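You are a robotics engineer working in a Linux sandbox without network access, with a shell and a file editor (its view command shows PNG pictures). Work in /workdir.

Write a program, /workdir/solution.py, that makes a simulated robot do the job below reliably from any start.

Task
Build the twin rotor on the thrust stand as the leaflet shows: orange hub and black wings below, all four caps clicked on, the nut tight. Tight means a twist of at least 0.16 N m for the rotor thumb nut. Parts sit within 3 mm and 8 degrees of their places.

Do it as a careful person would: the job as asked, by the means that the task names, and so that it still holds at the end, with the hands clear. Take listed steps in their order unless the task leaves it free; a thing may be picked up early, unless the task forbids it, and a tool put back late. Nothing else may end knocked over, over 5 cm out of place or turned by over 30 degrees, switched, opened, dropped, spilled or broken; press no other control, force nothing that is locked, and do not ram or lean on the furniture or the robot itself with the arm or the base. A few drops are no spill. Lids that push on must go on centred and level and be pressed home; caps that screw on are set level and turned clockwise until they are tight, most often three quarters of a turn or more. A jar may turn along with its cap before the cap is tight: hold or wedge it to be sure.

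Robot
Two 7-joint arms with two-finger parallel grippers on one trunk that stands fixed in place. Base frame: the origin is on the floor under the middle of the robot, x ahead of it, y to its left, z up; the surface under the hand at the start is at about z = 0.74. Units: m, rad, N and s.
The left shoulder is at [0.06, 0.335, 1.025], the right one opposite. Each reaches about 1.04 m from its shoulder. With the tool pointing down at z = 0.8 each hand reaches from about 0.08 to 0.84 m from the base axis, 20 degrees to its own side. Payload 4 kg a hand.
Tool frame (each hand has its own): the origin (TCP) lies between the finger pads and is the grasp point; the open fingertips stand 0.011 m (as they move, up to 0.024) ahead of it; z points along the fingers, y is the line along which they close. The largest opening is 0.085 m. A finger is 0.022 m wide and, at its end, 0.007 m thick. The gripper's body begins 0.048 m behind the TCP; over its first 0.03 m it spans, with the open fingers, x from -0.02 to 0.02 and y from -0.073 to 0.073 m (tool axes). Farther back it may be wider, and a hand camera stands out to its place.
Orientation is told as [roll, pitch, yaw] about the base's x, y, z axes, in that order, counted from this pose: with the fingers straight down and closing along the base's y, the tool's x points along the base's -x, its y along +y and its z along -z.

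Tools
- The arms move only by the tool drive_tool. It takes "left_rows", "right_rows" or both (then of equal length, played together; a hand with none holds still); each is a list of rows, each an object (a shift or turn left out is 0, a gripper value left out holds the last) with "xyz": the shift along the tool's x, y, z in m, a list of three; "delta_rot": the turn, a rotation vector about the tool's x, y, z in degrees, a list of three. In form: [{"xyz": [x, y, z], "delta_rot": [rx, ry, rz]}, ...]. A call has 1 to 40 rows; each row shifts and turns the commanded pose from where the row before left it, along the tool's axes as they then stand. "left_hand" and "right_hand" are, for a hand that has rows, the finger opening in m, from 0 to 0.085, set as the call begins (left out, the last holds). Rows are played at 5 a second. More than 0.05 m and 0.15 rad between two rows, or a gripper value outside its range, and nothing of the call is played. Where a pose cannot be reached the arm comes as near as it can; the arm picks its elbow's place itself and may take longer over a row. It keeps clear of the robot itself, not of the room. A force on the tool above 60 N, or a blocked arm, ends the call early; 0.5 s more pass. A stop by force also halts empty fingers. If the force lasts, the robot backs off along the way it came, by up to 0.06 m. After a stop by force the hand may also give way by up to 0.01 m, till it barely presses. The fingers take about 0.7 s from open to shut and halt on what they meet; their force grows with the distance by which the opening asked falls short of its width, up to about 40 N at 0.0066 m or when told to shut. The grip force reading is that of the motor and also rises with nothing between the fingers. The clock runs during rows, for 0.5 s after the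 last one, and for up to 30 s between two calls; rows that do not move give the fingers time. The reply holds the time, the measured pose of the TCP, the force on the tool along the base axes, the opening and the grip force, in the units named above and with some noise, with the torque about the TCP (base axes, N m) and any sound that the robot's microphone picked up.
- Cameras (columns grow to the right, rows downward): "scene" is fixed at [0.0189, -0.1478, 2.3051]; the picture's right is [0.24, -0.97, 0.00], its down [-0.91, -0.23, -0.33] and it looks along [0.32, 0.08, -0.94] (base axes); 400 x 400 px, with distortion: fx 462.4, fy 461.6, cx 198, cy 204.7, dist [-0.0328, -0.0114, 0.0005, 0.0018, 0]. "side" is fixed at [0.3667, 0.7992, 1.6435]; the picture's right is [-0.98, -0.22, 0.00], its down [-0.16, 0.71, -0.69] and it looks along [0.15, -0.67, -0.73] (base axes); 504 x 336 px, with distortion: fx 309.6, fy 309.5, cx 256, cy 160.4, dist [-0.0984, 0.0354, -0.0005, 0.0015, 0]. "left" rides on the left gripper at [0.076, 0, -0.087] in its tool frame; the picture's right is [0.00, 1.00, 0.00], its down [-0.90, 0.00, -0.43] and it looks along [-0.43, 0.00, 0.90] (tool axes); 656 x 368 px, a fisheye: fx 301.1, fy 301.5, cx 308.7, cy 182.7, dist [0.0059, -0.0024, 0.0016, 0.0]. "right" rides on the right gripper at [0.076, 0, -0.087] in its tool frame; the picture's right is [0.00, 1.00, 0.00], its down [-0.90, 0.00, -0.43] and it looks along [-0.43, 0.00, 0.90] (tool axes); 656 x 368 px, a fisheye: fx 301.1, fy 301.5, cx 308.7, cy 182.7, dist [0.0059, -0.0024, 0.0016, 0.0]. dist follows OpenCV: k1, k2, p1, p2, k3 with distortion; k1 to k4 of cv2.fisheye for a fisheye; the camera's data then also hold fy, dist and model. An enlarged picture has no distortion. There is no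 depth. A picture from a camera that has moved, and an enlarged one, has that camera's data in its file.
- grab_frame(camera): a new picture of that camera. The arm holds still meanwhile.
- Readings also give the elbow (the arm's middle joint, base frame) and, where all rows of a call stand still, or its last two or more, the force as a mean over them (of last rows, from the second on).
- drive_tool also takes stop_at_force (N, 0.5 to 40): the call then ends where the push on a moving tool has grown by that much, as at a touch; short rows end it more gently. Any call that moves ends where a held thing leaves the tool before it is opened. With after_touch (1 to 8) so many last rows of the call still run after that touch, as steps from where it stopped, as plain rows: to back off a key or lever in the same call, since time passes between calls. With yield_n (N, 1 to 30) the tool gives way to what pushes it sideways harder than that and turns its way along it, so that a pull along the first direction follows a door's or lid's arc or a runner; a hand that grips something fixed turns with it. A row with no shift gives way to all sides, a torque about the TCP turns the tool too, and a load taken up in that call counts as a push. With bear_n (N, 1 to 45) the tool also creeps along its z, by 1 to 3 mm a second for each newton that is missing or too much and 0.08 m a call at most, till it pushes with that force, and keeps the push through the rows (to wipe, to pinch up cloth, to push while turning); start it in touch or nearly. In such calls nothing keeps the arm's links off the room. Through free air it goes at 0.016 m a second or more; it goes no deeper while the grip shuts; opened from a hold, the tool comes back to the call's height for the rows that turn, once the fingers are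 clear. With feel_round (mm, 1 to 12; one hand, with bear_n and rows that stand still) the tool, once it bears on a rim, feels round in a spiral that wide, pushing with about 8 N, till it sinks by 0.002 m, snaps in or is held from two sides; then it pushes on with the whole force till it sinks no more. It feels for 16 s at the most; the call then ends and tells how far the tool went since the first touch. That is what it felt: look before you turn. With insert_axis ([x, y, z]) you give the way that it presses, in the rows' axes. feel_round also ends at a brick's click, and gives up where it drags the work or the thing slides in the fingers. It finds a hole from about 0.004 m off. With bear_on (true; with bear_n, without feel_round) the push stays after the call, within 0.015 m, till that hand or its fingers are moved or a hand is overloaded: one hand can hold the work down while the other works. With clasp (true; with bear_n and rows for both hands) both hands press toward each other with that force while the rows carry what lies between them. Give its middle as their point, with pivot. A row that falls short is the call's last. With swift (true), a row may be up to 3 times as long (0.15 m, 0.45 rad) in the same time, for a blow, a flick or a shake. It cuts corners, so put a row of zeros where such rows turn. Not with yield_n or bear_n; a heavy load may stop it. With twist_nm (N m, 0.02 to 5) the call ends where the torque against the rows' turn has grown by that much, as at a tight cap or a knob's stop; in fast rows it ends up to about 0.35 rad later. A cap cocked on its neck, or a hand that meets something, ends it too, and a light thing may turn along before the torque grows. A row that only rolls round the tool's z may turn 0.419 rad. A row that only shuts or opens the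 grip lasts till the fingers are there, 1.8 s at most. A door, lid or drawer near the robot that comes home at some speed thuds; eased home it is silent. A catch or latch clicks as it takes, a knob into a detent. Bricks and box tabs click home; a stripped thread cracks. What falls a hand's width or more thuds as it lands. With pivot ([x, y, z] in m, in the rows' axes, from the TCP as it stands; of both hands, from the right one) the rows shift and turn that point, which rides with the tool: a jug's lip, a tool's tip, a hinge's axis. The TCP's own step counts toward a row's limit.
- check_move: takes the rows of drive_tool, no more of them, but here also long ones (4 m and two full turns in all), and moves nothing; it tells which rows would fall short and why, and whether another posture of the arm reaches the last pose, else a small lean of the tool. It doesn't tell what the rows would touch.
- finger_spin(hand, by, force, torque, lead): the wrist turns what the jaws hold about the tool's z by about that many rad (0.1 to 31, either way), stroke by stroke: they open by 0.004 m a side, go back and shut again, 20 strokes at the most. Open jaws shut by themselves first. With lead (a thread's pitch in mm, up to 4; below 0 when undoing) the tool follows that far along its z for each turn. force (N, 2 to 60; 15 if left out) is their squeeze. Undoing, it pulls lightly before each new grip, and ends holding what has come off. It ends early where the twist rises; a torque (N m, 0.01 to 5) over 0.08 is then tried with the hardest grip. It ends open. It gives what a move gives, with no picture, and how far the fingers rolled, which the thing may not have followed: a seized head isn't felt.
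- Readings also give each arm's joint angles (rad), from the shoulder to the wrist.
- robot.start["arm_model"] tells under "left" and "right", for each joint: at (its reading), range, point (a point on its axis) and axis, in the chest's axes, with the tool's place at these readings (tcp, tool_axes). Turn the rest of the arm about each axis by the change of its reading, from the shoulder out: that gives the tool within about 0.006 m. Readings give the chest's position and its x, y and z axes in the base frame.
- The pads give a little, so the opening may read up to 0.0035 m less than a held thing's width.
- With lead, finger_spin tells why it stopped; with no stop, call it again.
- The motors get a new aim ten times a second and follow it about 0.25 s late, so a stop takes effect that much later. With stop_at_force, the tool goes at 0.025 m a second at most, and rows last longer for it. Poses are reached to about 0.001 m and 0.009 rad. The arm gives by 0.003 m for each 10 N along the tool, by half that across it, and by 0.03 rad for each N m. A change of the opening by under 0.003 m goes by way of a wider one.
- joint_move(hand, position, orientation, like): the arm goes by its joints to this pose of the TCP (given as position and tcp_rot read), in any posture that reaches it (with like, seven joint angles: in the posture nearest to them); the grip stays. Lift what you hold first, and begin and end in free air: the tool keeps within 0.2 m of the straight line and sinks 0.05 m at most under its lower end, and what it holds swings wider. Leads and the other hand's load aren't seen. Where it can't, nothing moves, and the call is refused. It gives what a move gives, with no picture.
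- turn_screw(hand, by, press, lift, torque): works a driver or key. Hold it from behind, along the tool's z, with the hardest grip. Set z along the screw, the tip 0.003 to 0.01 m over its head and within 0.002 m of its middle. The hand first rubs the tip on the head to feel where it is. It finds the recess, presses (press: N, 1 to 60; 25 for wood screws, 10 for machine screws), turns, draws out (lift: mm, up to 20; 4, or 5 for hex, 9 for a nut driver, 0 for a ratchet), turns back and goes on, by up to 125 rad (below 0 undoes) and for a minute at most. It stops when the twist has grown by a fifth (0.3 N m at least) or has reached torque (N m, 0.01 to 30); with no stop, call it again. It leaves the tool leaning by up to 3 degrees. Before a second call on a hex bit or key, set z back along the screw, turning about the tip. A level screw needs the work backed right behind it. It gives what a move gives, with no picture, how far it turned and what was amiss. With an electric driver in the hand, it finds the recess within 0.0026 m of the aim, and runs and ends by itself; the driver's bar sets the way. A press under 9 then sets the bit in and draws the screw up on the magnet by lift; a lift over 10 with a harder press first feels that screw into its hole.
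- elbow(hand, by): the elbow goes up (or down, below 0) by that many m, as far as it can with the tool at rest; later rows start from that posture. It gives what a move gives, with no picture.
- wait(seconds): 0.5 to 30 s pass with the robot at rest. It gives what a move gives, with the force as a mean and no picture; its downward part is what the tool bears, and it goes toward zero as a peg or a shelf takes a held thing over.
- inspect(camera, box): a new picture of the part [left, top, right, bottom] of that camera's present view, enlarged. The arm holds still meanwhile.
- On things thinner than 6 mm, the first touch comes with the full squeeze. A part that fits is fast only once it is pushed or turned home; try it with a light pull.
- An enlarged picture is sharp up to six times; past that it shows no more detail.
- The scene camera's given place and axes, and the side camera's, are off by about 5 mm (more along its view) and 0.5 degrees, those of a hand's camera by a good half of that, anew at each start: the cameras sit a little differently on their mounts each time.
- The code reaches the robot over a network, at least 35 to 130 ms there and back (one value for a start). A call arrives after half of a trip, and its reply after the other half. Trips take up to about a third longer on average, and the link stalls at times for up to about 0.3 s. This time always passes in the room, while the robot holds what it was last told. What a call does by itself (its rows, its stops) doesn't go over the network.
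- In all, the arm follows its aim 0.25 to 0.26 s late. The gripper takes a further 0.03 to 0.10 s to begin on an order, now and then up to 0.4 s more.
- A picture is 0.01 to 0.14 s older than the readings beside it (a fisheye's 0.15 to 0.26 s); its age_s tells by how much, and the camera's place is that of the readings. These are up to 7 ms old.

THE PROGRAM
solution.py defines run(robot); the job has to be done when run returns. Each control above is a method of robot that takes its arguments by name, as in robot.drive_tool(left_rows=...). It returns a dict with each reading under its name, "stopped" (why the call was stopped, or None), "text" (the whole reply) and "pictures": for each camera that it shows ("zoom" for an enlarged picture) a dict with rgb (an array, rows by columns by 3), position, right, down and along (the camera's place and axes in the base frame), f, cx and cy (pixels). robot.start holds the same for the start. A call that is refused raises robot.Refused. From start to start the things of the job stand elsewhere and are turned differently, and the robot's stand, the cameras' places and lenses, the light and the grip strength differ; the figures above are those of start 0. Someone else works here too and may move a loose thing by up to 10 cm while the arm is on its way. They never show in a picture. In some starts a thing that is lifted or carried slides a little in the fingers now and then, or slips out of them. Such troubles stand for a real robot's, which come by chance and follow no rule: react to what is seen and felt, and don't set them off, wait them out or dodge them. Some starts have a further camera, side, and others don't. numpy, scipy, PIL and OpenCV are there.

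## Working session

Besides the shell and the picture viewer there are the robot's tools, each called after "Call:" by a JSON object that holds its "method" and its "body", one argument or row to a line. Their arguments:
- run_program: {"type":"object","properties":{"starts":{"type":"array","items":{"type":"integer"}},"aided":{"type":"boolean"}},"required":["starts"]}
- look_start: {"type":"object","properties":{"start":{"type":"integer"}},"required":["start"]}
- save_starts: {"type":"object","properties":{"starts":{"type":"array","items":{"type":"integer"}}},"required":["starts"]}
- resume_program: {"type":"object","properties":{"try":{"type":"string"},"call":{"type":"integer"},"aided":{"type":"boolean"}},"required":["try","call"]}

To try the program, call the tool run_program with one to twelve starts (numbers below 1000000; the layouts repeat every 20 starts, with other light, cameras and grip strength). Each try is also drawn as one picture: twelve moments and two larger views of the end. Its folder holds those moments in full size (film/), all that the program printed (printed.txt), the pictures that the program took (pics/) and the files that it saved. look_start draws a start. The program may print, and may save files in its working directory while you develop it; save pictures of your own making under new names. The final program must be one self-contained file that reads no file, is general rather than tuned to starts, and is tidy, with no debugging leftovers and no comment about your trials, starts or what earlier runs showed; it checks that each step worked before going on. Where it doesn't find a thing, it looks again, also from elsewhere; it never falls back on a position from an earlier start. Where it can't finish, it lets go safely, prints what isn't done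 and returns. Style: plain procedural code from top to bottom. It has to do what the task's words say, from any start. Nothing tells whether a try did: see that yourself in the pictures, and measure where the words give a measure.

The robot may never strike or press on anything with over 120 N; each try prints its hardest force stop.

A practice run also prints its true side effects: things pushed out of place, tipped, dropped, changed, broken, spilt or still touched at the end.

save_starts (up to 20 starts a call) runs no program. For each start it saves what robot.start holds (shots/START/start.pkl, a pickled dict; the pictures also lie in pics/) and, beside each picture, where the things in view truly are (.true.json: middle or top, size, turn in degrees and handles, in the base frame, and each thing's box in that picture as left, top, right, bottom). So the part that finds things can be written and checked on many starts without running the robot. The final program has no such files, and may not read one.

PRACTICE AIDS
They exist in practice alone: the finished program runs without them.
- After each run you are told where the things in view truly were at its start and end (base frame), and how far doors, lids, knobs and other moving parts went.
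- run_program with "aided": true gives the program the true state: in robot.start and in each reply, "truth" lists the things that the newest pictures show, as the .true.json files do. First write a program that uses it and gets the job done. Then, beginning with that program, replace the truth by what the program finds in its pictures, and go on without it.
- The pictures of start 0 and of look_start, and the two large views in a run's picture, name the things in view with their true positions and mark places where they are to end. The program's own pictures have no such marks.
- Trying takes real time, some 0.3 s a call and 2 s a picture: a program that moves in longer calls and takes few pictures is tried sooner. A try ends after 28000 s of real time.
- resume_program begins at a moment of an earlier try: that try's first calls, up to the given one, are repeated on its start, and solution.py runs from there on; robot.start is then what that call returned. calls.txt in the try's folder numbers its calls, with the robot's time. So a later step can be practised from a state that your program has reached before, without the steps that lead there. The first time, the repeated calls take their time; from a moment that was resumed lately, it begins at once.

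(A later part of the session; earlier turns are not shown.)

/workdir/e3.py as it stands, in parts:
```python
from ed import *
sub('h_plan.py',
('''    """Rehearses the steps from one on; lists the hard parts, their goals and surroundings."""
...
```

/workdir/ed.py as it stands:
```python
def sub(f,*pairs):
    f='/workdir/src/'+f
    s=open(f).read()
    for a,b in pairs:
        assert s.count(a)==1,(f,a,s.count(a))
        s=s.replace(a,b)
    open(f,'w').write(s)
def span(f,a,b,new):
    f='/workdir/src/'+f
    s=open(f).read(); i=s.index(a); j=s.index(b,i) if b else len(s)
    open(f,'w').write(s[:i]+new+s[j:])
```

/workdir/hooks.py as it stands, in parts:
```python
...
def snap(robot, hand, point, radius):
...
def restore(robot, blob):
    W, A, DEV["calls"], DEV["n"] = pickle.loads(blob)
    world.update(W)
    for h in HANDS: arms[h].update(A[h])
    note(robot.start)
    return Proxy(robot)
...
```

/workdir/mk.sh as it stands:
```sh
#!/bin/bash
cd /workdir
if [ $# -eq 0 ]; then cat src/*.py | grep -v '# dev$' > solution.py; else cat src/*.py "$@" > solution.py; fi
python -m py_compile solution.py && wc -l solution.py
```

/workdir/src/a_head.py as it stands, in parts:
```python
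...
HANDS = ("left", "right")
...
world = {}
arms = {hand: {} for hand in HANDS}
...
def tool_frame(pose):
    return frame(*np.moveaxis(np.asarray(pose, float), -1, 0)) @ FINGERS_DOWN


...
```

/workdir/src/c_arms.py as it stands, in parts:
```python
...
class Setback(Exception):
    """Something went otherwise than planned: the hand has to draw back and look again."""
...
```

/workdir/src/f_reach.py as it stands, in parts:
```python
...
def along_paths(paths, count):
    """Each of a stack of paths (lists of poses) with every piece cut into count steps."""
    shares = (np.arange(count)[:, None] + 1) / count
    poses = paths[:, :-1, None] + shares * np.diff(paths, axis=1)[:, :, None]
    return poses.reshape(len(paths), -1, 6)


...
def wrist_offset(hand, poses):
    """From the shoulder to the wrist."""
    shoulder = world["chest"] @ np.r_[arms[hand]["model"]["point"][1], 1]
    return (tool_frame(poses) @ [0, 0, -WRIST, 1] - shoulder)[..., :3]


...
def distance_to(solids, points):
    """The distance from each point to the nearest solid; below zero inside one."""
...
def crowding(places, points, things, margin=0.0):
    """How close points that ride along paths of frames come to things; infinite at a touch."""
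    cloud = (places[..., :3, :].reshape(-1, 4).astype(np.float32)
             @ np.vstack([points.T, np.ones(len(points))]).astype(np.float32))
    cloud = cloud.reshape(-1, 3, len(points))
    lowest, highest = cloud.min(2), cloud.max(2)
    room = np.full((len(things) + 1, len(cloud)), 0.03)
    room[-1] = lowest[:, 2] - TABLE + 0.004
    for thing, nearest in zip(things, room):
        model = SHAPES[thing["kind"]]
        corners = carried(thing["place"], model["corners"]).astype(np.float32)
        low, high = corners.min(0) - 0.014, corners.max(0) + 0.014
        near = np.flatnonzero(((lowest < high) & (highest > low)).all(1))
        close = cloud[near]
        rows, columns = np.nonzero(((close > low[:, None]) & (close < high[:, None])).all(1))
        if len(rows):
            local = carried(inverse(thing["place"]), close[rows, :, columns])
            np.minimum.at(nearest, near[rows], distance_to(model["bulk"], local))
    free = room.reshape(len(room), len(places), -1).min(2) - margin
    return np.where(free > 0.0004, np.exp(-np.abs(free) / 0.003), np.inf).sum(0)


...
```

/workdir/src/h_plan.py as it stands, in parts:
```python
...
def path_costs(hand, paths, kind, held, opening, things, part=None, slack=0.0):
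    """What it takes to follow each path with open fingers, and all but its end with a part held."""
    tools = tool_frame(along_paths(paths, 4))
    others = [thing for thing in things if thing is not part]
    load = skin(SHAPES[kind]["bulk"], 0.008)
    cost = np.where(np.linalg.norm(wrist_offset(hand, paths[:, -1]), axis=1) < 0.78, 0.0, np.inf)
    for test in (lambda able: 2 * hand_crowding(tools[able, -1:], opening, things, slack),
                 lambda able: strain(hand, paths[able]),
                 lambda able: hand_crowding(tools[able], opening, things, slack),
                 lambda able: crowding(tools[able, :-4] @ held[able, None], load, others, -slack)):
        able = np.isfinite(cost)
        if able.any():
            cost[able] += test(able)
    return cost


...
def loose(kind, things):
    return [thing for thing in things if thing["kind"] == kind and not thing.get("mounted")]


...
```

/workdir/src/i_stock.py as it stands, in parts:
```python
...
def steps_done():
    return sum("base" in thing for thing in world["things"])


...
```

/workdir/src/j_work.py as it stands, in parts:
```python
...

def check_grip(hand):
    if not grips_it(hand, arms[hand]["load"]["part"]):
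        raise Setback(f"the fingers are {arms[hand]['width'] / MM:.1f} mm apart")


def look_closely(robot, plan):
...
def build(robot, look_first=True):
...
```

```bash
cd /workdir && cat > e4.py <<'EOF'
from ed import *
sub('f_reach.py',
('''    """How close points that ride along paths of frames come to things; infinite at a touch."""
''','''    """How close points that ride along paths of frames come to things; infinite at a touch.

    Blades on the rotor get a wider berth, since a touch on one can lever its cap off.
    """
'''),
('''            np.minimum.at(nearest, near[rows], distance_to(model["bulk"], local))
''','''            distances = distance_to(model["bulk"], local)
            if "wing" in thing["kind"] and thing.get("mounted"):
                distances -= np.interp(local[:, 0], (0.045, 0.095), (0, 0.005))
            np.minimum.at(nearest, near[rows], distances)
'''))
sub('h_plan.py',
('''    cost = np.where(np.linalg.norm(wrist_offset(hand, paths[:, -1]), axis=1) < 0.78, 0.0, np.inf)
''','''    cost = np.where(np.linalg.norm(wrist_offset(hand, paths[:, -1]), axis=1) < 0.78, 0.0, np.inf)
'''),
('''                 lambda able: crowding(tools[able, :-4] @ held[able, None], load, others, -slack)):
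''','''                 lambda able: crowding(tool_frame(along_paths(paths[able, :-1], 16))
                                       @ held[able, None], load, others, -slack)):
'''))
sub('j_work.py',
('''    check_grip(hand)
    if "hub" in goal["base"]:
        picture = snap(''','''    check_grip(hand)
    if world["popped"]:
        raise Setback("a cap was heard to pop up")
    if "hub" in goal["base"]:
        picture = snap('''))
EOF
python e4.py; (python off2.py 0 1 2 3 4 5 6 7 8 9 > o_c.txt & python off2.py 10 11 12 13 14 15 16 17 18 19 > o_d.txt; wait); cat o_c.txt o_d.txt
```

```text
0 58s [ASIDE@2 wwi r+0(3.7) [ 21 -22]] [ASIDE@2 ppa r-25(2.8) [20 -2]] [ASIDE@2 nnu l-15(1.6) [9 1]] wwi:r+0(5.3)
1 43s [ASIDE@2 ssp r-15(1.7) [ 2 15]] [ASIDE@2 cca l-15(1.7) [  1 -13]] wwi:l+15(5.0)
2 34s [ASIDE@2 bwi l+0(3.1) [ 5 17]] bwi:l+15(6.8) [ASIDE@9 cca l-38(3.1) [ -2 -16]] wwi:l-25(5.3)
3 38s [ASIDE@2 cca l+0(2.7) [-7  4]] bwi:l+15(5.3) bwi:l+15(5.8) wwi:r+0(5.3)
4 27s [ASIDE@2 ppa l+0(2.4) [-3 13]] wwi:r+0(5.3)
5 69s [ASIDE@2 ssp r+0(1.7) [  2 -12]] [ASIDE@2 cca l+0(1.6) [ 0 12]] [ASIDE@2 ppa l-25(2.9) [20  2]] [ASIDE@2 nnu l+0(1.4) [-12   5]] bwi:l+15(5.2) wwi:r+0(5.7)
6 52s [ASIDE@2 wwi r+0(2.1) [  6 -11]] [ASIDE@2 nnu l+0(1.6) [-17   0]] bwi:l+15(5.4)
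7 70s [ASIDE@2 bwi l+0(4.9) [6 8]] [ASIDE@2 ppa r-15(2.5) [20 -5]] [ASIDE@2 nnu r-15(1.9) [18  6]] wwi:r+15(5.2)
8 31s [ASIDE@2 bwi r-15(1.9) [10 16]] [ASIDE@2 ssp r+0(1.9) [7 2]] [ASIDE@2 nnu l-25(2.1) [17  6]] wwi:r+0(5.4)
9 33s [ASIDE@2 ssp l+0(3.3) [7 2]] [ASIDE@2 bhu l+0(1.7) [ -1 -12]] [ASIDE@2 ppa l-15(3.2) [21  2]] bwi:l+25(6.3)
10 19s wwi:r-25(5.3)
11 30s [ASIDE@2 bwi l+0(4.7) [ 8 25]]
12 46s [ASIDE@2 wwi r+0(3.0) [ -1 -19]] [ASIDE@2 nnu l+0(1.6) [8 9]] [ASIDE@9 ppa l+0(2.3) [-14  -3]] wwi:r+0(5.4)
13 47s [ASIDE@2 ppa l-15(2.6) [22  3]] [ASIDE@2 nnu r+0(1.4) [  1 -10]] wwi:r-15(5.5)
14 52s [ASIDE@2 bwi l+15(2.9) [-6 12]] [ASIDE@2 ppa r-15(2.1) [11 -3]] [ASIDE@2 nnu r-15(1.7) [-14  -3]] wwi:l-25(5.2)
15 44s [ASIDE@2 ppa l-38(3.6) [25  1]] [ASIDE@2 nnu r+0(1.5) [-14  -5]] wwi:r-25(5.3)
16 46s [ASIDE@2 mmo l-15(1.7) [ 7 13]] [ASIDE@2 nnu r-15(2.6) [ 22 -26]] bwi:l+15(6.8) wwi:l-25(6.2)
17 33s [ASIDE@2 bwi l+0(4.1) [18 13]] bwi:l+15(5.9) wwi:r-25(5.7)
18 56s [ASIDE@2 bwi r+0(4.6) [  1 -10]] [ASIDE@2 mmo l+0(1.9) [8 1]] [ASIDE@2 nnu l+0(1.5) [-5 12]] wwi:r+0(6.7)
19 25s bwi:l+15(5.2)
```

```bash
cd /workdir && cat > r2.py <<'EOF'


def run(robot):
    global crowding, path_costs, choose_plan
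    robot = restore(robot, open("/workdir/runs/034_start47/state13.pkl", "rb").read())
    new_choose = choose_plan
    def once(robot, failures):
        global choose_plan
        choose_plan = new_choose
        old = {"__name__": "old"}
        import glob
        for f in sorted(glob.glob("/workdir/old/src_032/*.py")): exec(open(f).read(), old)
        old["world"].update(world)
        for h in HANDS: old["arms"][h].update(arms[h])
        things = world["things"]
        return [o for o in old["plans"](loose("panel", things), old["step_goal"](13, things), things) if o["hand"] == "right" and o["grip"] == 5][0]
    choose_plan = once
    build(robot, False)
    print("steps %d" % steps_done())
EOF
./mk.sh hooks.py r2.py
```

```text
2407 solution.py
```

Call:
{"method": "resume_program", "body": {
  "try": "034_start47",
  "call": 316
}}

```text
start 47: the program ran to its end; ended at 1347 s after 195 calls; force stops 0; side effects: none; picture: runs/035_start47/film.png
truly, at the start (base frame, m): ring motor middle [0.432, 0.179, 0.75], turned -161.0 degrees; orange rotor hub middle [0.601, 0.258, 0.757], turned -171.0 degrees; black rotor wing middle [0.337, 0.458, 0.744], turned 103.0 degrees; black rotor wing middle [0.524, 0.029, 0.745], turned -86.0 degrees; spacer sleeve middle [0.287, 0.161, 0.75], turned -122.0 degrees; ring motor middle [0.31, -0.284, 0.75], turned 82.0 degrees; blue rotor hub middle [0.741, -0.176, 0.757], turned 164.0 degrees; white rotor wing middle [0.3, 0.025, 0.744], turned 43.0 degrees; white rotor wing middle [0.458, -0.318, 0.751], turned -152.0 degrees; solar panel middle [0.654, -0.025, 0.748], turned 66.0 degrees; pin cap middle [0.336, 0.142, 0.747], turned 149.0 degrees; pin cap middle [0.593, 0.145, 0.747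], turned -54.0 degrees; pin cap middle [0.36, -0.206, 0.747], turned 79.0 degrees; pin cap middle [0.374, -0.093, 0.747], turned -118.0 degrees; rotor thumb nut middle [0.633, 0.08, 0.748], turned -2.0 degrees; wing rest middle [0.509, -0.268, 0.745], turned -95.0 degrees
truly, at the end (base frame, m): ring motor middle [0.455, 0.02, 0.79], turned -161.0 degrees; orange rotor hub middle [0.455, 0.02, 0.817], turned -89.0 degrees; black rotor wing middle [0.454, 0.121, 0.811], turned 90.0 degrees; black rotor wing middle [0.456, -0.08, 0.811], turned -89.0 degrees; spacer sleeve middle [0.455, 0.02, 0.844], turned -123.0 degrees; ring motor middle [0.455, 0.02, 0.864], turned 81.0 degrees; blue rotor hub middle [0.455, 0.02, 0.891], turned 180.0 degrees; white rotor wing middle [0.354, 0.02, 0.885], turned 180.0 degrees; white rotor wing middle [0.555, 0.021, 0.885], turned 1.0 degrees; solar panel middle [0.455, 0.02, 0.916], turned -180.0 degrees; pin cap middle [0.456, -0.01, 0.825], turned 133.0 degrees; pin cap middle [0.425, 0.02, 0.899], turned -49.0 degrees; pin cap middle [0.485, 0.02, 0.899], turned 85.0 degrees; pin cap middle [0.454, 0.05, 0.825], turned 168.0 degrees; rotor thumb nut middle [0.455, 0.02, 0.933], turned -2.0 degrees; wing rest middle [0.485, 0.295, 0.745], turned 90.0 degrees
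panel: a cap was heard to pop up
Not checked: a cap on the orange hub is out of reach
Not checked: a cap on the orange hub is out of reach
steps 15
```

```bash
cd /workdir && ./mk.sh hooks.py && cp -r src old/src_036
```

```text
2388 solution.py
```

Call:
{"method": "run_program", "body": {
  "starts": [67,53,55,58,59,62,61,63]
}}

```text
start 67: the program ran to its end; ended at 1489 s after 546 calls; force stops 0; side effects: none; picture: runs/036_start67/film.png
truly, at the start (base frame, m): ring motor middle [0.432, 0.179, 0.75], turned -161.0 degrees; orange rotor hub middle [0.601, 0.258, 0.757], turned -171.0 degrees; black rotor wing middle [0.337, 0.458, 0.744], turned 103.0 degrees; black rotor wing middle [0.524, 0.029, 0.745], turned -86.0 degrees; spacer sleeve middle [0.287, 0.161, 0.75], turned -122.0 degrees; ring motor middle [0.31, -0.284, 0.75], turned 82.0 degrees; blue rotor hub middle [0.741, -0.177, 0.757], turned 164.0 degrees; white rotor wing middle [0.3, 0.025, 0.744], turned 43.0 degrees; white rotor wing middle [0.458, -0.318, 0.751], turned -152.0 degrees; solar panel middle [0.654, -0.026, 0.748], turned 66.0 degrees; pin cap middle [0.336, 0.142, 0.747], turned 149.0 degrees; pin cap middle [0.593, 0.145, 0.747], turned -54.0 degrees; pin cap middle [0.36, -0.206, 0.747], turned 79.0 degrees; pin cap middle [0.374, -0.093, 0.747], turned -118.0 degrees; rotor thumb nut middle [0.633, 0.08, 0.748], turned -2.0 degrees; wing rest middle [0.509, -0.269, 0.745], turned -95.0 degrees
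truly, at the end (base frame, m): ring motor middle [0.455, 0.02, 0.79], turned -161.0 degrees; orange rotor hub middle [0.455, 0.02, 0.817], turned 89.0 degrees; black rotor wing middle [0.456, -0.081, 0.811], turned -89.0 degrees; black rotor wing middle [0.454, 0.121, 0.811], turned 91.0 degrees; spacer sleeve middle [0.455, 0.02, 0.844], turned -121.0 degrees; ring motor middle [0.455, 0.02, 0.864], turned 83.0 degrees; blue rotor hub middle [0.455, 0.02, 0.891], turned 179.0 degrees; white rotor wing middle [0.354, 0.021, 0.885], turned 180.0 degrees; white rotor wing middle [0.555, 0.018, 0.885], turned -2.0 degrees; solar panel middle [0.455, 0.02, 0.916], turned 90.0 degrees; pin cap middle [0.454, -0.01, 0.825], turned 134.0 degrees; pin cap middle [0.425, 0.021, 0.899], turned -52.0 degrees; pin cap middle [0.485, 0.02, 0.899], turned 77.0 degrees; pin cap middle [0.455, 0.05, 0.825], turned 167.0 degrees; rotor thumb nut middle [0.455, 0.02, 0.933], turned -1.0 degrees; wing rest middle [0.485, 0.295, 0.745], turned 90.0 degrees
orange hub: it isn't where it was
steps 15 sim 1489 s, real 2851 s, 140 pictures

start 53: the program ran to its end; ended at 1593 s after 597 calls; force stops 0; side effects: none; picture: runs/036_start53/film.png
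truly, at the start (base frame, m): ring motor middle [0.381, -0.219, 0.75], turned 12.0 degrees; orange rotor hub middle [0.273, 0.094, 0.757], turned 112.0 degrees; black rotor wing middle [0.385, 0.219, 0.751], turned 109.0 degrees; black rotor wing middle [0.563, 0.377, 0.744], turned 82.0 degrees; spacer sleeve middle [0.277, 0.275, 0.75], turned 166.0 degrees; ring motor middle [0.357, 0.043, 0.75], turned 146.0 degrees; blue rotor hub middle [0.46, -0.316, 0.757], turned 1.0 degrees; white rotor wing middle [0.68, -0.301, 0.746], turned -89.0 degrees; white rotor wing middle [0.579, -0.238, 0.751], turned -83.0 degrees; solar panel middle [0.676, 0.05, 0.748], turned 106.0 degrees; pin cap middle [0.631, 0.211, 0.747], turned 28.0 degrees; pin cap middle [0.291, 0.345, 0.747], turned 29.0 degrees; pin cap middle [0.346, 0.099, 0.747], turned -84.0 degrees; pin cap middle [0.587, -0.031, 0.747], turned 143.0 degrees; rotor thumb nut middle [0.469, -0.082, 0.748], turned -136.0 degrees; wing rest middle [0.609, -0.219, 0.745], turned -83.0 degrees
truly, at the end (base frame, m): ring motor middle [0.455, 0.02, 0.864], turned 29.0 degrees; orange rotor hub middle [0.455, 0.02, 0.817], turned 89.0 degrees; black rotor wing middle [0.455, -0.08, 0.811], turned -89.0 degrees; black rotor wing middle [0.455, 0.121, 0.811], turned 91.0 degrees; spacer sleeve middle [0.455, 0.02, 0.844], turned 166.0 degrees; ring motor middle [0.455, 0.02, 0.79], turned 124.0 degrees; blue rotor hub middle [0.455, 0.02, 0.891], turned 0.0 degrees; white rotor wing middle [0.355, 0.019, 0.885], turned -179.0 degrees; white rotor wing middle [0.556, 0.021, 0.885], turned 1.0 degrees; solar panel middle [0.455, 0.02, 0.916], turned 83.0 degrees; pin cap middle [0.485, 0.02, 0.899], turned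 30.0 degrees; pin cap middle [0.425, 0.02, 0.899], turned -137.0 degrees; pin cap middle [0.454, -0.01, 0.825], turned -85.0 degrees; pin cap middle [0.455, 0.05, 0.825], turned 143.0 degrees; rotor thumb nut middle [0.455, 0.02, 0.933], turned -105.0 degrees; wing rest middle [0.417, 0.257, 0.745], turned 117.0 degrees
motor: it isn't where it was
black wing: stopped in row 4 (left hand): the held thing left the tool
steps 15 sim 1593 s, real 3079 s, 160 pictures

start 55: the program ran to its end; ended at 1487 s after 533 calls; force stops 0; side effects: none; picture: runs/036_start55/film.png
truly, at the start (base frame, m): ring motor middle [0.761, 0.287, 0.75], turned 44.0 degrees; orange rotor hub middle [0.76, 0.06, 0.757], turned -113.0 degrees; black rotor wing middle [0.496, 0.17, 0.744], turned 85.0 degrees; black rotor wing middle [0.438, 0.476, 0.744], turned 132.0 degrees; spacer sleeve middle [0.529, 0.061, 0.75], turned 91.0 degrees; ring motor middle [0.678, -0.108, 0.75], turned -65.0 degrees; blue rotor hub middle [0.572, -0.097, 0.757], turned 138.0 degrees; white rotor wing middle [0.472, -0.23, 0.744], turned 158.0 degrees; white rotor wing middle [0.679, -0.482, 0.744], turned -41.0 degrees; solar panel middle [0.854, 0.027, 0.748], turned -75.0 degrees; pin cap middle [0.785, 0.228, 0.747], turned 172.0 degrees; pin cap middle [0.469, 0.307, 0.747], turned 102.0 degrees; pin cap middle [0.774, -0.218, 0.747], turned -140.0 degrees; pin cap middle [0.453, 0.017, 0.747], turned -2.0 degrees; rotor thumb nut middle [0.462, -0.032, 0.748], turned 162.0 degrees
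truly, at the end (base frame, m): ring motor middle [0.605, 0.02, 0.864], turned 44.0 degrees; orange rotor hub middle [0.605, 0.02, 0.817], turned -89.0 degrees; black rotor wing middle [0.605, -0.08, 0.811], turned -90.0 degrees; black rotor wing middle [0.605, 0.121, 0.811], turned 89.0 degrees; spacer sleeve middle [0.605, 0.02, 0.844], turned 159.0 degrees; ring motor middle [0.605, 0.02, 0.79], turned -65.0 degrees; blue rotor hub middle [0.605, 0.02, 0.891], turned 180.0 degrees; white rotor wing middle [0.504, 0.021, 0.885], turned 180.0 degrees; white rotor wing middle [0.705, 0.019, 0.885], turned -1.0 degrees; solar panel middle [0.605, 0.02, 0.916], turned -90.0 degrees; pin cap middle [0.635, 0.02, 0.899], turned 172.0 degrees; pin cap middle [0.604, 0.05, 0.825], turned 107.0 degrees; pin cap middle [0.575, 0.02, 0.899], turned -138.0 degrees; pin cap middle [0.605, -0.01, 0.825], turned 25.0 degrees; rotor thumb nut middle [0.605, 0.02, 0.933], turned 165.0 degrees
cap: stopped in row 10 (right hand): the held thing left the tool
steps 15 sim 1487 s, real 2755 s, 130 pictures

start 58: the program ran to its end; ended at 1468 s after 549 calls; force stops 0; side effects: none; picture: runs/036_start58/film.png
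truly, at the start (base frame, m): ring motor middle [0.634, 0.082, 0.75], turned -116.0 degrees; orange rotor hub middle [0.387, 0.104, 0.757], turned -158.0 degrees; black rotor wing middle [0.629, -0.045, 0.744], turned -15.0 degrees; black rotor wing middle [0.609, 0.454, 0.75], turned -38.0 degrees; spacer sleeve middle [0.559, 0.262, 0.75], turned 115.0 degrees; ring motor middle [0.364, -0.374, 0.75], turned -160.0 degrees; blue rotor hub middle [0.479, -0.208, 0.757], turned 95.0 degrees; white rotor wing middle [0.7, -0.279, 0.744], turned 15.0 degrees; white rotor wing middle [0.445, -0.038, 0.744], turned -33.0 degrees; solar panel middle [0.787, -0.148, 0.748], turned 48.0 degrees; pin cap middle [0.679, 0.024, 0.747], turned 72.0 degrees; pin cap middle [0.367, 0.179, 0.747], turned -53.0 degrees; pin cap middle [0.524, -0.375, 0.747], turned 119.0 degrees; pin cap middle [0.572, -0.371, 0.747], turned -13.0 degrees; rotor thumb nut middle [0.504, 0.192, 0.748], turned 6.0 degrees
truly, at the end (base frame, m): ring motor middle [0.555, 0.07, 0.864], turned -119.0 degrees; orange rotor hub middle [0.555, 0.07, 0.817], turned -91.0 degrees; black rotor wing middle [0.555, -0.03, 0.811], turned -89.0 degrees; black rotor wing middle [0.555, 0.171, 0.811], turned 91.0 degrees; spacer sleeve middle [0.555, 0.07, 0.844], turned 116.0 degrees; ring motor middle [0.555, 0.07, 0.79], turned -161.0 degrees; blue rotor hub middle [0.555, 0.07, 0.891], turned -180.0 degrees; white rotor wing middle [0.655, 0.07, 0.885], turned 0.0 degrees; white rotor wing middle [0.454, 0.071, 0.885], turned 179.0 degrees; solar panel middle [0.555, 0.07, 0.916], turned 0.0 degrees; pin cap middle [0.556, 0.1, 0.825], turned 58.0 degrees; pin cap middle [0.554, 0.04, 0.825], turned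 -53.0 degrees; pin cap middle [0.585, 0.07, 0.899], turned 119.0 degrees; pin cap middle [0.525, 0.07, 0.899], turned -12.0 degrees; rotor thumb nut middle [0.555, 0.07, 0.933], turned 5.0 degrees; wing rest middle [0.583, 0.39, 0.745], turned 99.0 degrees
motor: it isn't where it was
steps 15 sim 1468 s, real 2750 s, 140 pictures

start 59: the program ran to its end; ended at 1293 s after 453 calls; force stops 0; side effects: none; picture: runs/036_start59/film.png
truly, at the start (base frame, m): ring motor middle [0.563, 0.137, 0.75], turned 94.0 degrees; orange rotor hub middle [0.566, 0.38, 0.757], turned 119.0 degrees; black rotor wing middle [0.358, 0.402, 0.751], turned 85.0 degrees; black rotor wing middle [0.435, 0.253, 0.744], turned -7.0 degrees; spacer sleeve middle [0.571, 0.303, 0.75], turned 21.0 degrees; ring motor middle [0.347, 0.115, 0.75], turned 117.0 degrees; blue rotor hub middle [0.337, -0.003, 0.757], turned -44.0 degrees; white rotor wing middle [0.517, -0.182, 0.746], turned 168.0 degrees; white rotor wing middle [0.403, -0.18, 0.751], turned 82.0 degrees; solar panel middle [0.719, 0.093, 0.748], turned 48.0 degrees; pin cap middle [0.57, 0.227, 0.747], turned -136.0 degrees; pin cap middle [0.256, 0.193, 0.747], turned -128.0 degrees; pin cap middle [0.301, -0.194, 0.747], turned -25.0 degrees; pin cap middle [0.235, -0.299, 0.747], turned -44.0 degrees; rotor thumb nut middle [0.443, -0.349, 0.748], turned 35.0 degrees; wing rest middle [0.458, -0.141, 0.745], turned -98.0 degrees
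truly, at the end (base frame, m): ring motor middle [0.455, 0.12, 0.79], turned 94.0 degrees; orange rotor hub middle [0.455, 0.12, 0.817], turned 90.0 degrees; black rotor wing middle [0.457, 0.02, 0.811], turned -88.0 degrees; black rotor wing middle [0.453, 0.221, 0.811], turned 91.0 degrees; spacer sleeve middle [0.455, 0.12, 0.844], turned -11.0 degrees; ring motor middle [0.455, 0.12, 0.864], turned 119.0 degrees; blue rotor hub middle [0.455, 0.12, 0.891], turned -1.0 degrees; white rotor wing middle [0.355, 0.12, 0.885], turned -179.0 degrees; white rotor wing middle [0.556, 0.118, 0.885], turned -1.0 degrees; solar panel middle [0.455, 0.12, 0.916], turned 0.0 degrees; pin cap middle [0.455, 0.15, 0.825], turned 61.0 degrees; pin cap middle [0.455, 0.09, 0.825], turned -138.0 degrees; pin cap middle [0.485, 0.12, 0.899], turned -23.0 degrees; pin cap middle [0.425, 0.121, 0.899], turned 94.0 degrees; rotor thumb nut middle [0.455, 0.12, 0.933], turned 35.0 degrees; wing rest middle [0.388, 0.384, 0.745], turned 85.0 degrees
motor: stopped in row 8 (left hand): the held thing left the tool
steps 15 sim 1293 s, real 2490 s, 113 pictures

start 62: the program ran to its end; ended at 1330 s after 472 calls; force stops 0; side effects: none; picture: runs/036_start62/film.png
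truly, at the start (base frame, m): ring motor middle [0.454, 0.212, 0.75], turned 144.0 degrees; orange rotor hub middle [0.43, 0.473, 0.757], turned 133.0 degrees; black rotor wing middle [0.711, 0.148, 0.744], turned -34.0 degrees; black rotor wing middle [0.763, 0.36, 0.744], turned 79.0 degrees; spacer sleeve middle [0.4, 0.287, 0.75], turned 64.0 degrees; ring motor middle [0.66, -0.077, 0.75], turned 95.0 degrees; blue rotor hub middle [0.788, -0.216, 0.757], turned 101.0 degrees; white rotor wing middle [0.419, -0.256, 0.744], turned -89.0 degrees; white rotor wing middle [0.451, 0.047, 0.744], turned 24.0 degrees; solar panel middle [0.812, -0.098, 0.748], turned -157.0 degrees; pin cap middle [0.601, 0.406, 0.747], turned 15.0 degrees; pin cap middle [0.468, 0.351, 0.747], turned 61.0 degrees; pin cap middle [0.475, -0.392, 0.747], turned 0.0 degrees; pin cap middle [0.587, -0.145, 0.747], turned 55.0 degrees; rotor thumb nut middle [0.511, -0.293, 0.748], turned 108.0 degrees; wing rest middle [0.635, 0.295, 0.745], turned 90.0 degrees
truly, at the end (base frame, m): ring motor middle [0.605, 0.02, 0.864], turned 143.0 degrees; orange rotor hub middle [0.605, 0.02, 0.817], turned 91.0 degrees; black rotor wing middle [0.605, -0.08, 0.811], turned -91.0 degrees; black rotor wing middle [0.605, 0.121, 0.811], turned 89.0 degrees; spacer sleeve middle [0.605, 0.02, 0.844], turned 78.0 degrees; ring motor middle [0.605, 0.02, 0.79], turned 95.0 degrees; blue rotor hub middle [0.605, 0.02, 0.891], turned 179.0 degrees; white rotor wing middle [0.705, 0.018, 0.885], turned -2.0 degrees; white rotor wing middle [0.504, 0.022, 0.885], turned 179.0 degrees; solar panel middle [0.605, 0.02, 0.916], turned 180.0 degrees; pin cap middle [0.635, 0.02, 0.899], turned 15.0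 degrees; pin cap middle [0.604, 0.05, 0.825], turned 66.0 degrees; pin cap middle [0.606, -0.01, 0.825], turned 0.0 degrees; pin cap middle [0.575, 0.021, 0.899], turned -67.0 degrees; rotor thumb nut middle [0.605, 0.02, 0.933], turned 108.0 degrees
steps 15 sim 1330 s, real 2515 s, 114 pictures

start 61: the program ran to its end; ended at 1148 s after 417 calls; force stops 0; side effects: none; picture: runs/036_start61/film.png
truly, at the start (base frame, m): ring motor middle [0.55, -0.002, 0.75], turned 149.0 degrees; orange rotor hub middle [0.29, 0.247, 0.757], turned 37.0 degrees; black rotor wing middle [0.478, 0.475, 0.744], turned -75.0 degrees; black rotor wing middle [0.575, 0.4, 0.744], turned 99.0 degrees; spacer sleeve middle [0.48, 0.168, 0.75], turned 140.0 degrees; ring motor middle [0.371, -0.276, 0.75], turned -89.0 degrees; blue rotor hub middle [0.474, -0.409, 0.757], turned -35.0 degrees; white rotor wing middle [0.656, -0.281, 0.744], turned -53.0 degrees; white rotor wing middle [0.248, -0.207, 0.744], turned -73.0 degrees; solar panel middle [0.649, -0.1, 0.748], turned -61.0 degrees; pin cap middle [0.342, 0.119, 0.747], turned 17.0 degrees; pin cap middle [0.265, 0.352, 0.747], turned -111.0 degrees; pin cap middle [0.461, -0.114, 0.747], turned 0.0 degrees; pin cap middle [0.269, -0.407, 0.747], turned -61.0 degrees; rotor thumb nut middle [0.585, 0.111, 0.748], turned -107.0 degrees; wing rest middle [0.485, 0.295, 0.745], turned 90.0 degrees
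truly, at the end (base frame, m): ring motor middle [0.455, 0.02, 0.79], turned 149.0 degrees; orange rotor hub middle [0.455, 0.02, 0.817], turned 89.0 degrees; black rotor wing middle [0.453, -0.081, 0.811], turned -91.0 degrees; black rotor wing middle [0.455, 0.12, 0.811], turned 90.0 degrees; spacer sleeve middle [0.455, 0.02, 0.844], turned 139.0 degrees; ring motor middle [0.455, 0.02, 0.864], turned -85.0 degrees; blue rotor hub middle [0.455, 0.02, 0.891], turned 0.0 degrees; white rotor wing middle [0.556, 0.021, 0.885], turned 1.0 degrees; white rotor wing middle [0.355, 0.019, 0.885], turned -180.0 degrees; solar panel middle [0.455, 0.02, 0.916], turned -90.0 degrees; pin cap middle [0.454, -0.01, 0.825], turned 14.0 degrees; pin cap middle [0.425, 0.02, 0.899], turned 72.0 degrees; pin cap middle [0.456, 0.05, 0.825], turned -2.0 degrees; pin cap middle [0.485, 0.02, 0.899], turned -46.0 degrees; rotor thumb nut middle [0.455, 0.02, 0.933], turned -106.0 degrees; wing rest middle [0.485, 0.295, 0.745], turned 90.0 degrees
steps 15 sim 1148 s, real 2244 s, 97 pictures

start 63: the program ran to its end; ended at 1179 s after 420 calls; force stops 0; side effects: none; picture: runs/036_start63/film.png
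truly, at the start (base frame, m): ring motor middle [0.347, 0.134, 0.75], turned 104.0 degrees; orange rotor hub middle [0.457, 0.247, 0.757], turned 88.0 degrees; black rotor wing middle [0.604, 0.284, 0.751], turned 121.0 degrees; black rotor wing middle [0.464, 0.493, 0.744], turned 159.0 degrees; spacer sleeve middle [0.457, 0.011, 0.75], turned -14.0 degrees; ring motor middle [0.48, 0.134, 0.75], turned 80.0 degrees; blue rotor hub middle [0.432, -0.32, 0.757], turned -30.0 degrees; white rotor wing middle [0.714, -0.052, 0.744], turned 98.0 degrees; white rotor wing middle [0.755, -0.296, 0.744], turned -134.0 degrees; solar panel middle [0.63, -0.114, 0.748], turned 1.0 degrees; pin cap middle [0.729, 0.092, 0.747], turned -137.0 degrees; pin cap middle [0.685, 0.406, 0.747], turned 92.0 degrees; pin cap middle [0.486, 0.056, 0.747], turned -86.0 degrees; pin cap middle [0.425, -0.2, 0.747], turned 90.0 degrees; rotor thumb nut middle [0.354, -0.214, 0.748], turned 30.0 degrees
truly, at the end (base frame, m): ring motor middle [0.555, 0.02, 0.864], turned 102.0 degrees; orange rotor hub middle [0.555, 0.02, 0.817], turned 90.0 degrees; black rotor wing middle [0.555, 0.12, 0.811], turned 90.0 degrees; black rotor wing middle [0.555, -0.081, 0.811], turned -90.0 degrees; spacer sleeve middle [0.555, 0.02, 0.844], turned 0.0 degrees; ring motor middle [0.555, 0.02, 0.79], turned 84.0 degrees; blue rotor hub middle [0.555, 0.02, 0.891], turned 0.0 degrees; white rotor wing middle [0.656, 0.019, 0.885], turned -1.0 degrees; white rotor wing middle [0.455, 0.019, 0.885], turned -179.0 degrees; solar panel middle [0.555, 0.02, 0.916], turned 0.0 degrees; pin cap middle [0.555, -0.01, 0.825], turned -123.0 degrees; pin cap middle [0.525, 0.02, 0.899], turned 105.0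 degrees; pin cap middle [0.585, 0.02, 0.899], turned -54.0 degrees; pin cap middle [0.555, 0.05, 0.825], turned 89.0 degrees; rotor thumb nut middle [0.555, 0.02, 0.933], turned 30.0 degrees
steps 15 sim 1179 s, real 2274 s, 97 pictures
```

```bash
cd /workdir && ls runs/036_start53 | grep -v "^s[0-9]" | tr '\n' ' '; n=$(grep -n "checkpoint 13" runs/036_start53/detail.txt | cut -d: -f1); sed -n "$n,\$p" runs/036_start53/detail.txt | cut -c1-200
```

```text
aim.txt calls.txt detail.txt film film.png pics printed.txt replies.txt solution.py state00.pkl state01.pkl state02.pkl state03.pkl state04.pkl state05.pkl state06.pkl state07.pkl state08.pkl state09.pkl state10.pkl state11.pkl state12.pkl state13.pkl state14.pkl [1058/2102 c422 #106] checkpoint 13 peak MB 460
[1102/2186 c450 #118]    rotor orange hub was -1.6 turned by 0.3 [0.28 0.16 0.25 0.82 0.22 0.13]
[1102/2186 c450 #118]    swings [-1.5, -1.9]
[1102/2187 c450 #118]    rotor blue hub was -2.7 turned by -0.8 [0.18 0.18 0.16 0.85 0.18 0.2 ]
[1102/2188 c450 #118]    swings [-3.1, -1.6]
[1102/2192 c450 #118] leaflet 0.75 [672. 363.]; rest 0.87 [ 607. -218.]; rest 0.74 [417. 257.]; panel 0.63 [571. 150.]; nut 0.89 [270. 170.]
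[1102/2199 c451 #118]    straighten orange hub 1.9 left 0.1 [ 0.46  0.18  0.82  0.   -0.    4.67]
[1175/2315 c486 #130]    rotor orange hub was 0.6 turned by -1.9 [0.14 0.09 0.26 0.82 0.22 0.11]
[1175/2316 c486 #130]    swings [-1.5, -0.1]
[1175/2316 c486 #130]    rotor blue hub was -3.5 turned by 0.1 [0.2  0.17 0.18 0.78 0.2  0.19]
[1175/2317 c486 #130]    swings [-3.0, -1.5]
[1175/2321 c486 #130] leaflet 0.75 [672. 363.]; rest 0.88 [ 607. -218.]; rest 0.73 [417. 257.]; panel 0.63 [571. 150.]; nut 0.90 [270. 170.]
[1175/2328 c487 #130]    straighten orange hub 1.5 right 0.1 [ 0.45 -0.14  0.82  0.   -0.   -4.73]
[1250/2449 c523 #142]    rotor orange hub was 0.2 turned by 0.2 [0.14 0.11 0.28 0.81 0.23 0.1 ]
[1250/2449 c523 #142]    swings [-0.2, 0.2]
[1250/2450 c523 #142]    rotor blue hub was -3.4 turned by 0.2 [0.17 0.18 0.18 0.83 0.18 0.2 ]
[1250/2451 c523 #142]    swings [-2.7, -1.3]
[1250/2455 c523 #142] leaflet 0.75 [672. 363.]; rest 0.88 [ 607. -218.]; rest 0.73 [417. 257.]; panel 0.64 [571. 150.]; nut 0.90 [270. 170.]
[1250/2464 c524 #142]    straighten blue hub 2.7 right 0.4 [ 0.61  0.01  0.9   0.   -0.   -3.2 ]
[1320/2571 c558 #154]    rotor orange hub was 0.4 turned by -0.0 [0.32 0.11 0.27 0.81 0.24 0.1 ]
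[1320/2571 c558 #154]    swings [-0.3, 0.2]
[1320/2572 c558 #154]    rotor blue hub was -0.5 turned by 1.4 [0.22 0.18 0.15 0.83 0.16 0.2 ]
[1320/2573 c558 #154]    swings [0.6, 0.5]
[1320/2577 c558 #154] leaflet 0.75 [672. 363.]; rest 0.88 [ 607. -218.]; rest 0.72 [417. 257.]; panel 0.59 [571. 150.]; nut 0.92 [270. 170.]
[1320/2585 c560 #154] panel left tilt +0 grip 0 cost 2.6 from [570.2 150.1 738.7 | 0.1 -0.5 -134.8] to stand
[1332/2593 c562 #155]    seen [569.8 149.5 738.5 | 0.1 -0.5 -129.8] [0.86 0.86] moved [0.7 0.1 -0.2 | 0.0 0.0 5.0]
[1338/2602 c564 #155]    shut 24.0 [ 0.5 -0.2  0.7] 41.8 [-0.9 -0.2 -0.7 | -0.1 0.1 0.1]
[1345/2620 c567 #156]    held [-0.2 0.2 0.1 | 0.0 -0.0 0.2] 0.86 slid [0.1 0.1 0.7 | 0.0 -0.6 -0.5] 0.90 shift 0.30
[1354/2637 c569 #156]    lower to -3.0: [-0.7 0.0 -2.5 | -0.0 0.2 -0.1] [-2.7  1.6  1.9]  
[1358/2645 c572 #157]    after [-0.1 0.1 -0.8 | 0.0 -0.0 -3.0] 0.55
[1365/2656 c575 #157] checkpoint 14 peak MB 460
[1365/2657 c577 #157] nut right tilt +0 grip 0 cost 2.0 from [269.4 170.1 740.1 | -0.3 0.0 -59.9] to stand
[1372/2667 c579 #158]    seen [269.5 169.3 740.0 | -0.3 0.0 -59.9] [0.97 0.97] moved [0.7 -0.4 -0.1 | 0.0 -0.0 0.0]
[1378/2676 c581 #158]    shut 30.8 [0.2 0.7 0.5] 41.4 [-0.0 0.4 -0.2 | -0.0 0.1 -0.2]
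[1387/2699 c584 #159]    held [0.1 -0.0 -0.1 | -0.0 -0.0 -0.0] 0.89 slid [0.0 -0.1 -0.7 | -0.1 -0.6 -0.0] 0.96 shift 0.16
[1392/2710 c586 #159]    lower to -3.0: [-0.5 -0.0 0.4 | 0.1 0.3 -0.2] [-2.4 -1.9  6.6]  
[1456/2818 c587 #159]    spin [455.0 20.2 930.1 | 0.3 -0.4 -149.6] [ 0.  -0.8 -0.9] 0.0468 None ['stopped', 'text', 't', 'fingers rolled', 'strokes', 'pictures'] 
      fingers rolled: 15.708 / strokes: 6
[1516/2935 c588 #159]    spin [455.3 20.4 929.7 | -0.6 -0.4 -149.3] [0.1 0.1 0. ] 0.0461 None ['stopped', 'text', 't', 'fingers rolled', 'strokes', 'pictures'] 
      fingers rolled: 12.566 / strokes: 5
[1570/3037 c589 #159]    spin [455.0 20.2 927.8 | -0.7 0.3 -91.4] [0.8 0.1 0.3] 0.0461 the twist at the wrist rose to the torque asked for ['stopped', 'text', 't', 'fingers rolled', 'strokes', 'pictur
      fingers rolled: 8.762 / strokes: 5 / stopped: the twist at the wrist rose to the torque asked for
[1582/3060 c590 #159]    spin [455.0 20.2 927.9 | -0.4 0.3 -92.6] [ 0.5 -0.1  0.4] 0.0461 the twist at the wrist rose to the torque asked for ['stopped', 'text', 't', 'fingers rolled', 'strokes', 'pic
      fingers rolled: 0.017 / strokes: 2 / stopped: the twist at the wrist rose to the torque asked for
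[1588/3071 c593 #160]    after [-0.1 0.1 0.7 | -0.0 -0.0 -0.0] 0.97
```

```bash
cd /workdir && for d in runs/03[2346]_*; do n=$(grep -n "checkpoint 13" $d/detail.txt | cut -d: -f1); [ -n "$n" ] && echo "$d $(sed -n "$n,\$p" $d/detail.txt | awk '/panel .* to stand/{p=1} p&&/held/{h=$0} p&&/after/{print h; print $0; exit}' | sed 's/.*held//; s/.*after/ AFTER/' | tr '\n' ' ' | cut -c1-170)"; done
```

```text
runs/032_start24  [0.1 0.0 -0.0 | 0.0 -0.1 -0.1] 0.91 slid [0.1 0.0 -0.1 | 0.0 -0.3 -0.1] 0.92 shift 0.04  AFTER [0.1 0.5 -1.3 | -0.0 0.0 0.1] 0.83 
runs/032_start28  [-0.0 0.0 -0.1 | -0.0 -0.0 0.0] 0.95 slid [0.0 0.0 -0.4 | -0.1 -0.1 0.0] 0.95 shift 0.06  AFTER [0.3 0.2 -1.0 | -0.0 -0.0 -2.6] 0.96 
runs/032_start36  [0.0 0.2 -0.2 | 0.0 0.0 -0.0] 0.97 slid [0.1 0.2 -0.6 | 0.1 0.0 -0.1] 0.97 shift 0.11  AFTER [0.0 0.4 -1.1 | -0.0 -0.0 -0.1] 0.96 
runs/032_start37  [0.3 0.0 -0.2 | -0.0 -0.1 0.1] 0.86 slid [0.3 -0.0 -0.6 | -0.1 -0.3 0.0] 0.96 shift 0.10  AFTER [0.1 -0.0 -1.1 | 0.0 -0.0 0.0] 0.91 
runs/032_start38  [-0.1 0.2 -0.3 | 0.0 -0.0 -0.5] 0.85 slid [-0.1 0.2 -1.1 | 0.1 0.3 -0.5] 0.91 shift 0.21  AFTER [-0.4 -0.2 -1.4 | -0.0 0.0 -0.0] 0.83 
runs/032_start43  [0.1 -0.0 -0.3 | -0.0 -0.0 -0.1] 0.90 slid [0.2 -0.1 -1.2 | -0.1 0.2 -0.0] 0.96 shift 0.24  AFTER [-0.6 0.2 -1.1 | -0.0 0.0 0.4] 0.78 
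runs/032_start56  [0.3 0.2 0.1 | 0.1 -0.1 7.3] 0.68 slid [1.0 0.4 0.6 | 0.7 2.4 6.9] 0.95 shift 0.68  AFTER [-0.3 0.5 -1.2 | -0.0 -0.0 0.5] 1.00 
runs/033_start40  [-0.1 0.0 -0.1 | 0.0 -0.1 0.0] 0.95 slid [-0.1 0.0 -0.3 | 0.1 -0.5 0.1] 0.98 shift 0.08  AFTER [0.0 0.3 -1.1 | -0.0 0.0 1.4] 0.83 
runs/033_start42  [0.2 0.0 0.1 | -0.0 -0.0 -3.7] 0.85 slid [0.4 0.1 0.1 | 0.0 0.3 -3.5] 0.97 shift 0.15  AFTER [0.0 0.0 -1.4 | -0.0 0.0 0.1] 0.81 
runs/033_start46  [0.0 0.0 -0.1 | 0.0 -0.0 -0.1] 0.96 slid [0.2 0.1 -0.5 | 0.0 0.0 -0.1] 0.96 shift 0.14  AFTER [-0.4 -0.0 -1.3 | 0.0 -0.0 0.0] 0.96 
runs/033_start48  [0.1 0.3 -0.1 | 0.1 -0.0 -0.2] 0.95 slid [0.2 0.3 -0.5 | 0.3 -0.4 -0.2] 0.95 shift 0.11  AFTER [-0.1 -0.1 -1.7 | 0.0 -0.0 -0.4] 0.91 
runs/033_start49  [-0.2 -0.0 0.2 | 0.0 -0.0 -0.2] 0.89 slid [0.0 -0.1 0.6 | -0.1 -0.3 -0.2] 0.88 shift 0.11  AFTER [-0.7 -0.1 -0.9 | 0.0 -0.0 0.4] 0.86 
runs/033_start51  [0.5 -0.2 -0.0 | -0.0 -0.1 0.2] 0.89 slid [0.9 -0.2 -0.5 | -0.1 -0.2 0.1] 0.96 shift 0.25  AFTER [0.0 -0.3 -1.0 | -0.0 0.0 -0.1] 0.82 
runs/033_start57  [0.5 0.0 0.0 | -0.0 -0.1 5.4] 0.71 slid [0.7 0.0 0.3 | 0.2 1.3 5.3] 0.95 shift 0.32  AFTER [0.1 -0.2 -0.7 | 0.0 -0.0 0.1] 0.96 
runs/034_start41  [-0.1 0.2 0.0 | 0.0 -0.0 -0.1] 0.97 slid [-0.3 0.2 -0.1 | 0.1 0.3 -0.1] 0.89 shift 0.14  AFTER [-0.4 -0.2 -0.6 | 0.0 0.0 -0.2] 0.84 
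runs/034_start44  [0.1 -0.2 0.0 | -0.0 -0.1 0.1] 0.95 slid [0.2 -0.3 0.1 | -0.1 -0.6 -0.0] 0.94 shift 0.10  AFTER [-0.3 -0.0 -1.5 | 0.0 0.0 -0.0] 0.81 
runs/034_start47  [0.1 0.5 -0.1 | 0.1 -0.0 0.0] 0.93 slid [0.2 0.5 -0.6 | 0.3 0.3 0.1] 0.94 shift 0.13  AFTER [0.0 0.0 -1.4 | -0.0 0.0 0.1] 0.84 
runs/034_start50  [0.4 -0.1 0.0 | -0.0 -0.1 0.0] 0.93 slid [0.5 -0.1 -0.1 | -0.1 -0.6 0.0] 0.96 shift 0.11  AFTER [0.0 0.2 -0.8 | 0.0 0.0 0.3] 0.80 
runs/034_start52  [-0.0 0.3 0.1 | -0.0 -0.0 0.0] 0.88 slid [0.6 0.3 0.7 | -0.0 0.1 0.1] 0.85 shift 0.35  AFTER [-0.5 0.1 -1.0 | -0.0 -0.0 0.0] 0.89 
runs/034_start54  [-0.0 0.5 0.3 | 0.0 -0.1 0.2] 0.93 slid [0.2 0.5 0.6 | 0.1 -0.3 0.1] 0.92 shift 0.10  AFTER [-0.3 0.4 -0.6 | -0.0 0.0 -0.2] 0.81 
runs/034_start65  [0.2 0.1 0.1 | 0.0 0.1 -7.7] 0.67 slid [0.4 0.1 0.5 | -0.1 1.5 -7.4] 0.92 shift 0.41  AFTER [-0.2 0.2 -1.2 | -0.0 0.0 0.1] 0.80 
runs/034_start69  [-0.0 0.7 0.2 | 0.0 0.0 0.0] 0.92 slid [0.1 0.7 0.4 | 0.2 -0.1 0.0] 0.89 shift 0.06  AFTER [-0.4 0.5 -1.3 | 0.0 -0.0 -0.6] 0.88 
runs/036_start53  [-0.2 0.2 0.1 | 0.0 -0.0 0.2] 0.86 slid [0.1 0.1 0.7 | 0.0 -0.6 -0.5] 0.90 shift 0.30  AFTER [-0.1 0.1 -0.8 | 0.0 -0.0 -3.0] 0.55 
runs/036_start55  [-0.1 -0.5 -0.1 | -0.1 -0.0 0.3] 0.94 slid [-0.1 -0.5 -0.1 | -0.2 -0.3 0.3] 0.95 shift 0.08  AFTER [-0.1 -0.2 -1.3 | 0.0 0.0 -0.3] 0.80 
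runs/036_start58  [-0.2 0.0 -0.2 | -0.0 0.0 0.3] 0.95 slid [-0.3 0.1 -0.3 | -0.1 -0.3 0.3] 0.98 shift 0.13  AFTER [-0.4 0.1 -1.7 | -0.0 0.0 0.2] 0.82 
runs/036_start59  [0.1 0.0 -0.0 | -0.0 -0.1 -0.0] 0.95 slid [0.1 0.0 0.1 | -0.1 -0.3 -0.0] 0.95 shift 0.03  AFTER [-0.1 0.3 -0.8 | -0.0 -0.0 -0.1] 0.95 
runs/036_start61  [0.1 0.4 -0.1 | 0.0 0.0 -0.5] 0.89 slid [0.4 0.4 -0.8 | 0.3 0.3 -0.2] 0.97 shift 0.23  AFTER [-0.3 0.0 -0.9 | -0.0 0.0 0.1] 0.83 
runs/036_start62  [0.0 0.2 -0.0 | 0.0 -0.0 -0.1] 0.97 slid [0.0 0.2 -0.0 | 0.0 -0.2 -0.1] 0.98 shift 0.03  AFTER [-0.2 -0.2 -1.2 | 0.0 0.0 -0.2] 0.83 
runs/036_start63  [0.1 0.1 -0.2 | 0.0 -0.0 -0.0] 0.89 slid [-0.0 0.1 -0.3 | 0.1 0.0 -0.1] 0.90 shift 0.06  AFTER [-0.4 0.0 -1.9 | 0.0 -0.0 -0.2] 0.85 
runs/036_start67  [0.3 0.3 0.1 | 0.0 -0.0 -0.1] 0.84 slid [0.4 0.3 0.5 | 0.2 -0.4 0.0] 0.97 shift 0.19  AFTER [-0.1 0.1 -1.5 | -0.0 0.0 0.2] 0.83 
```

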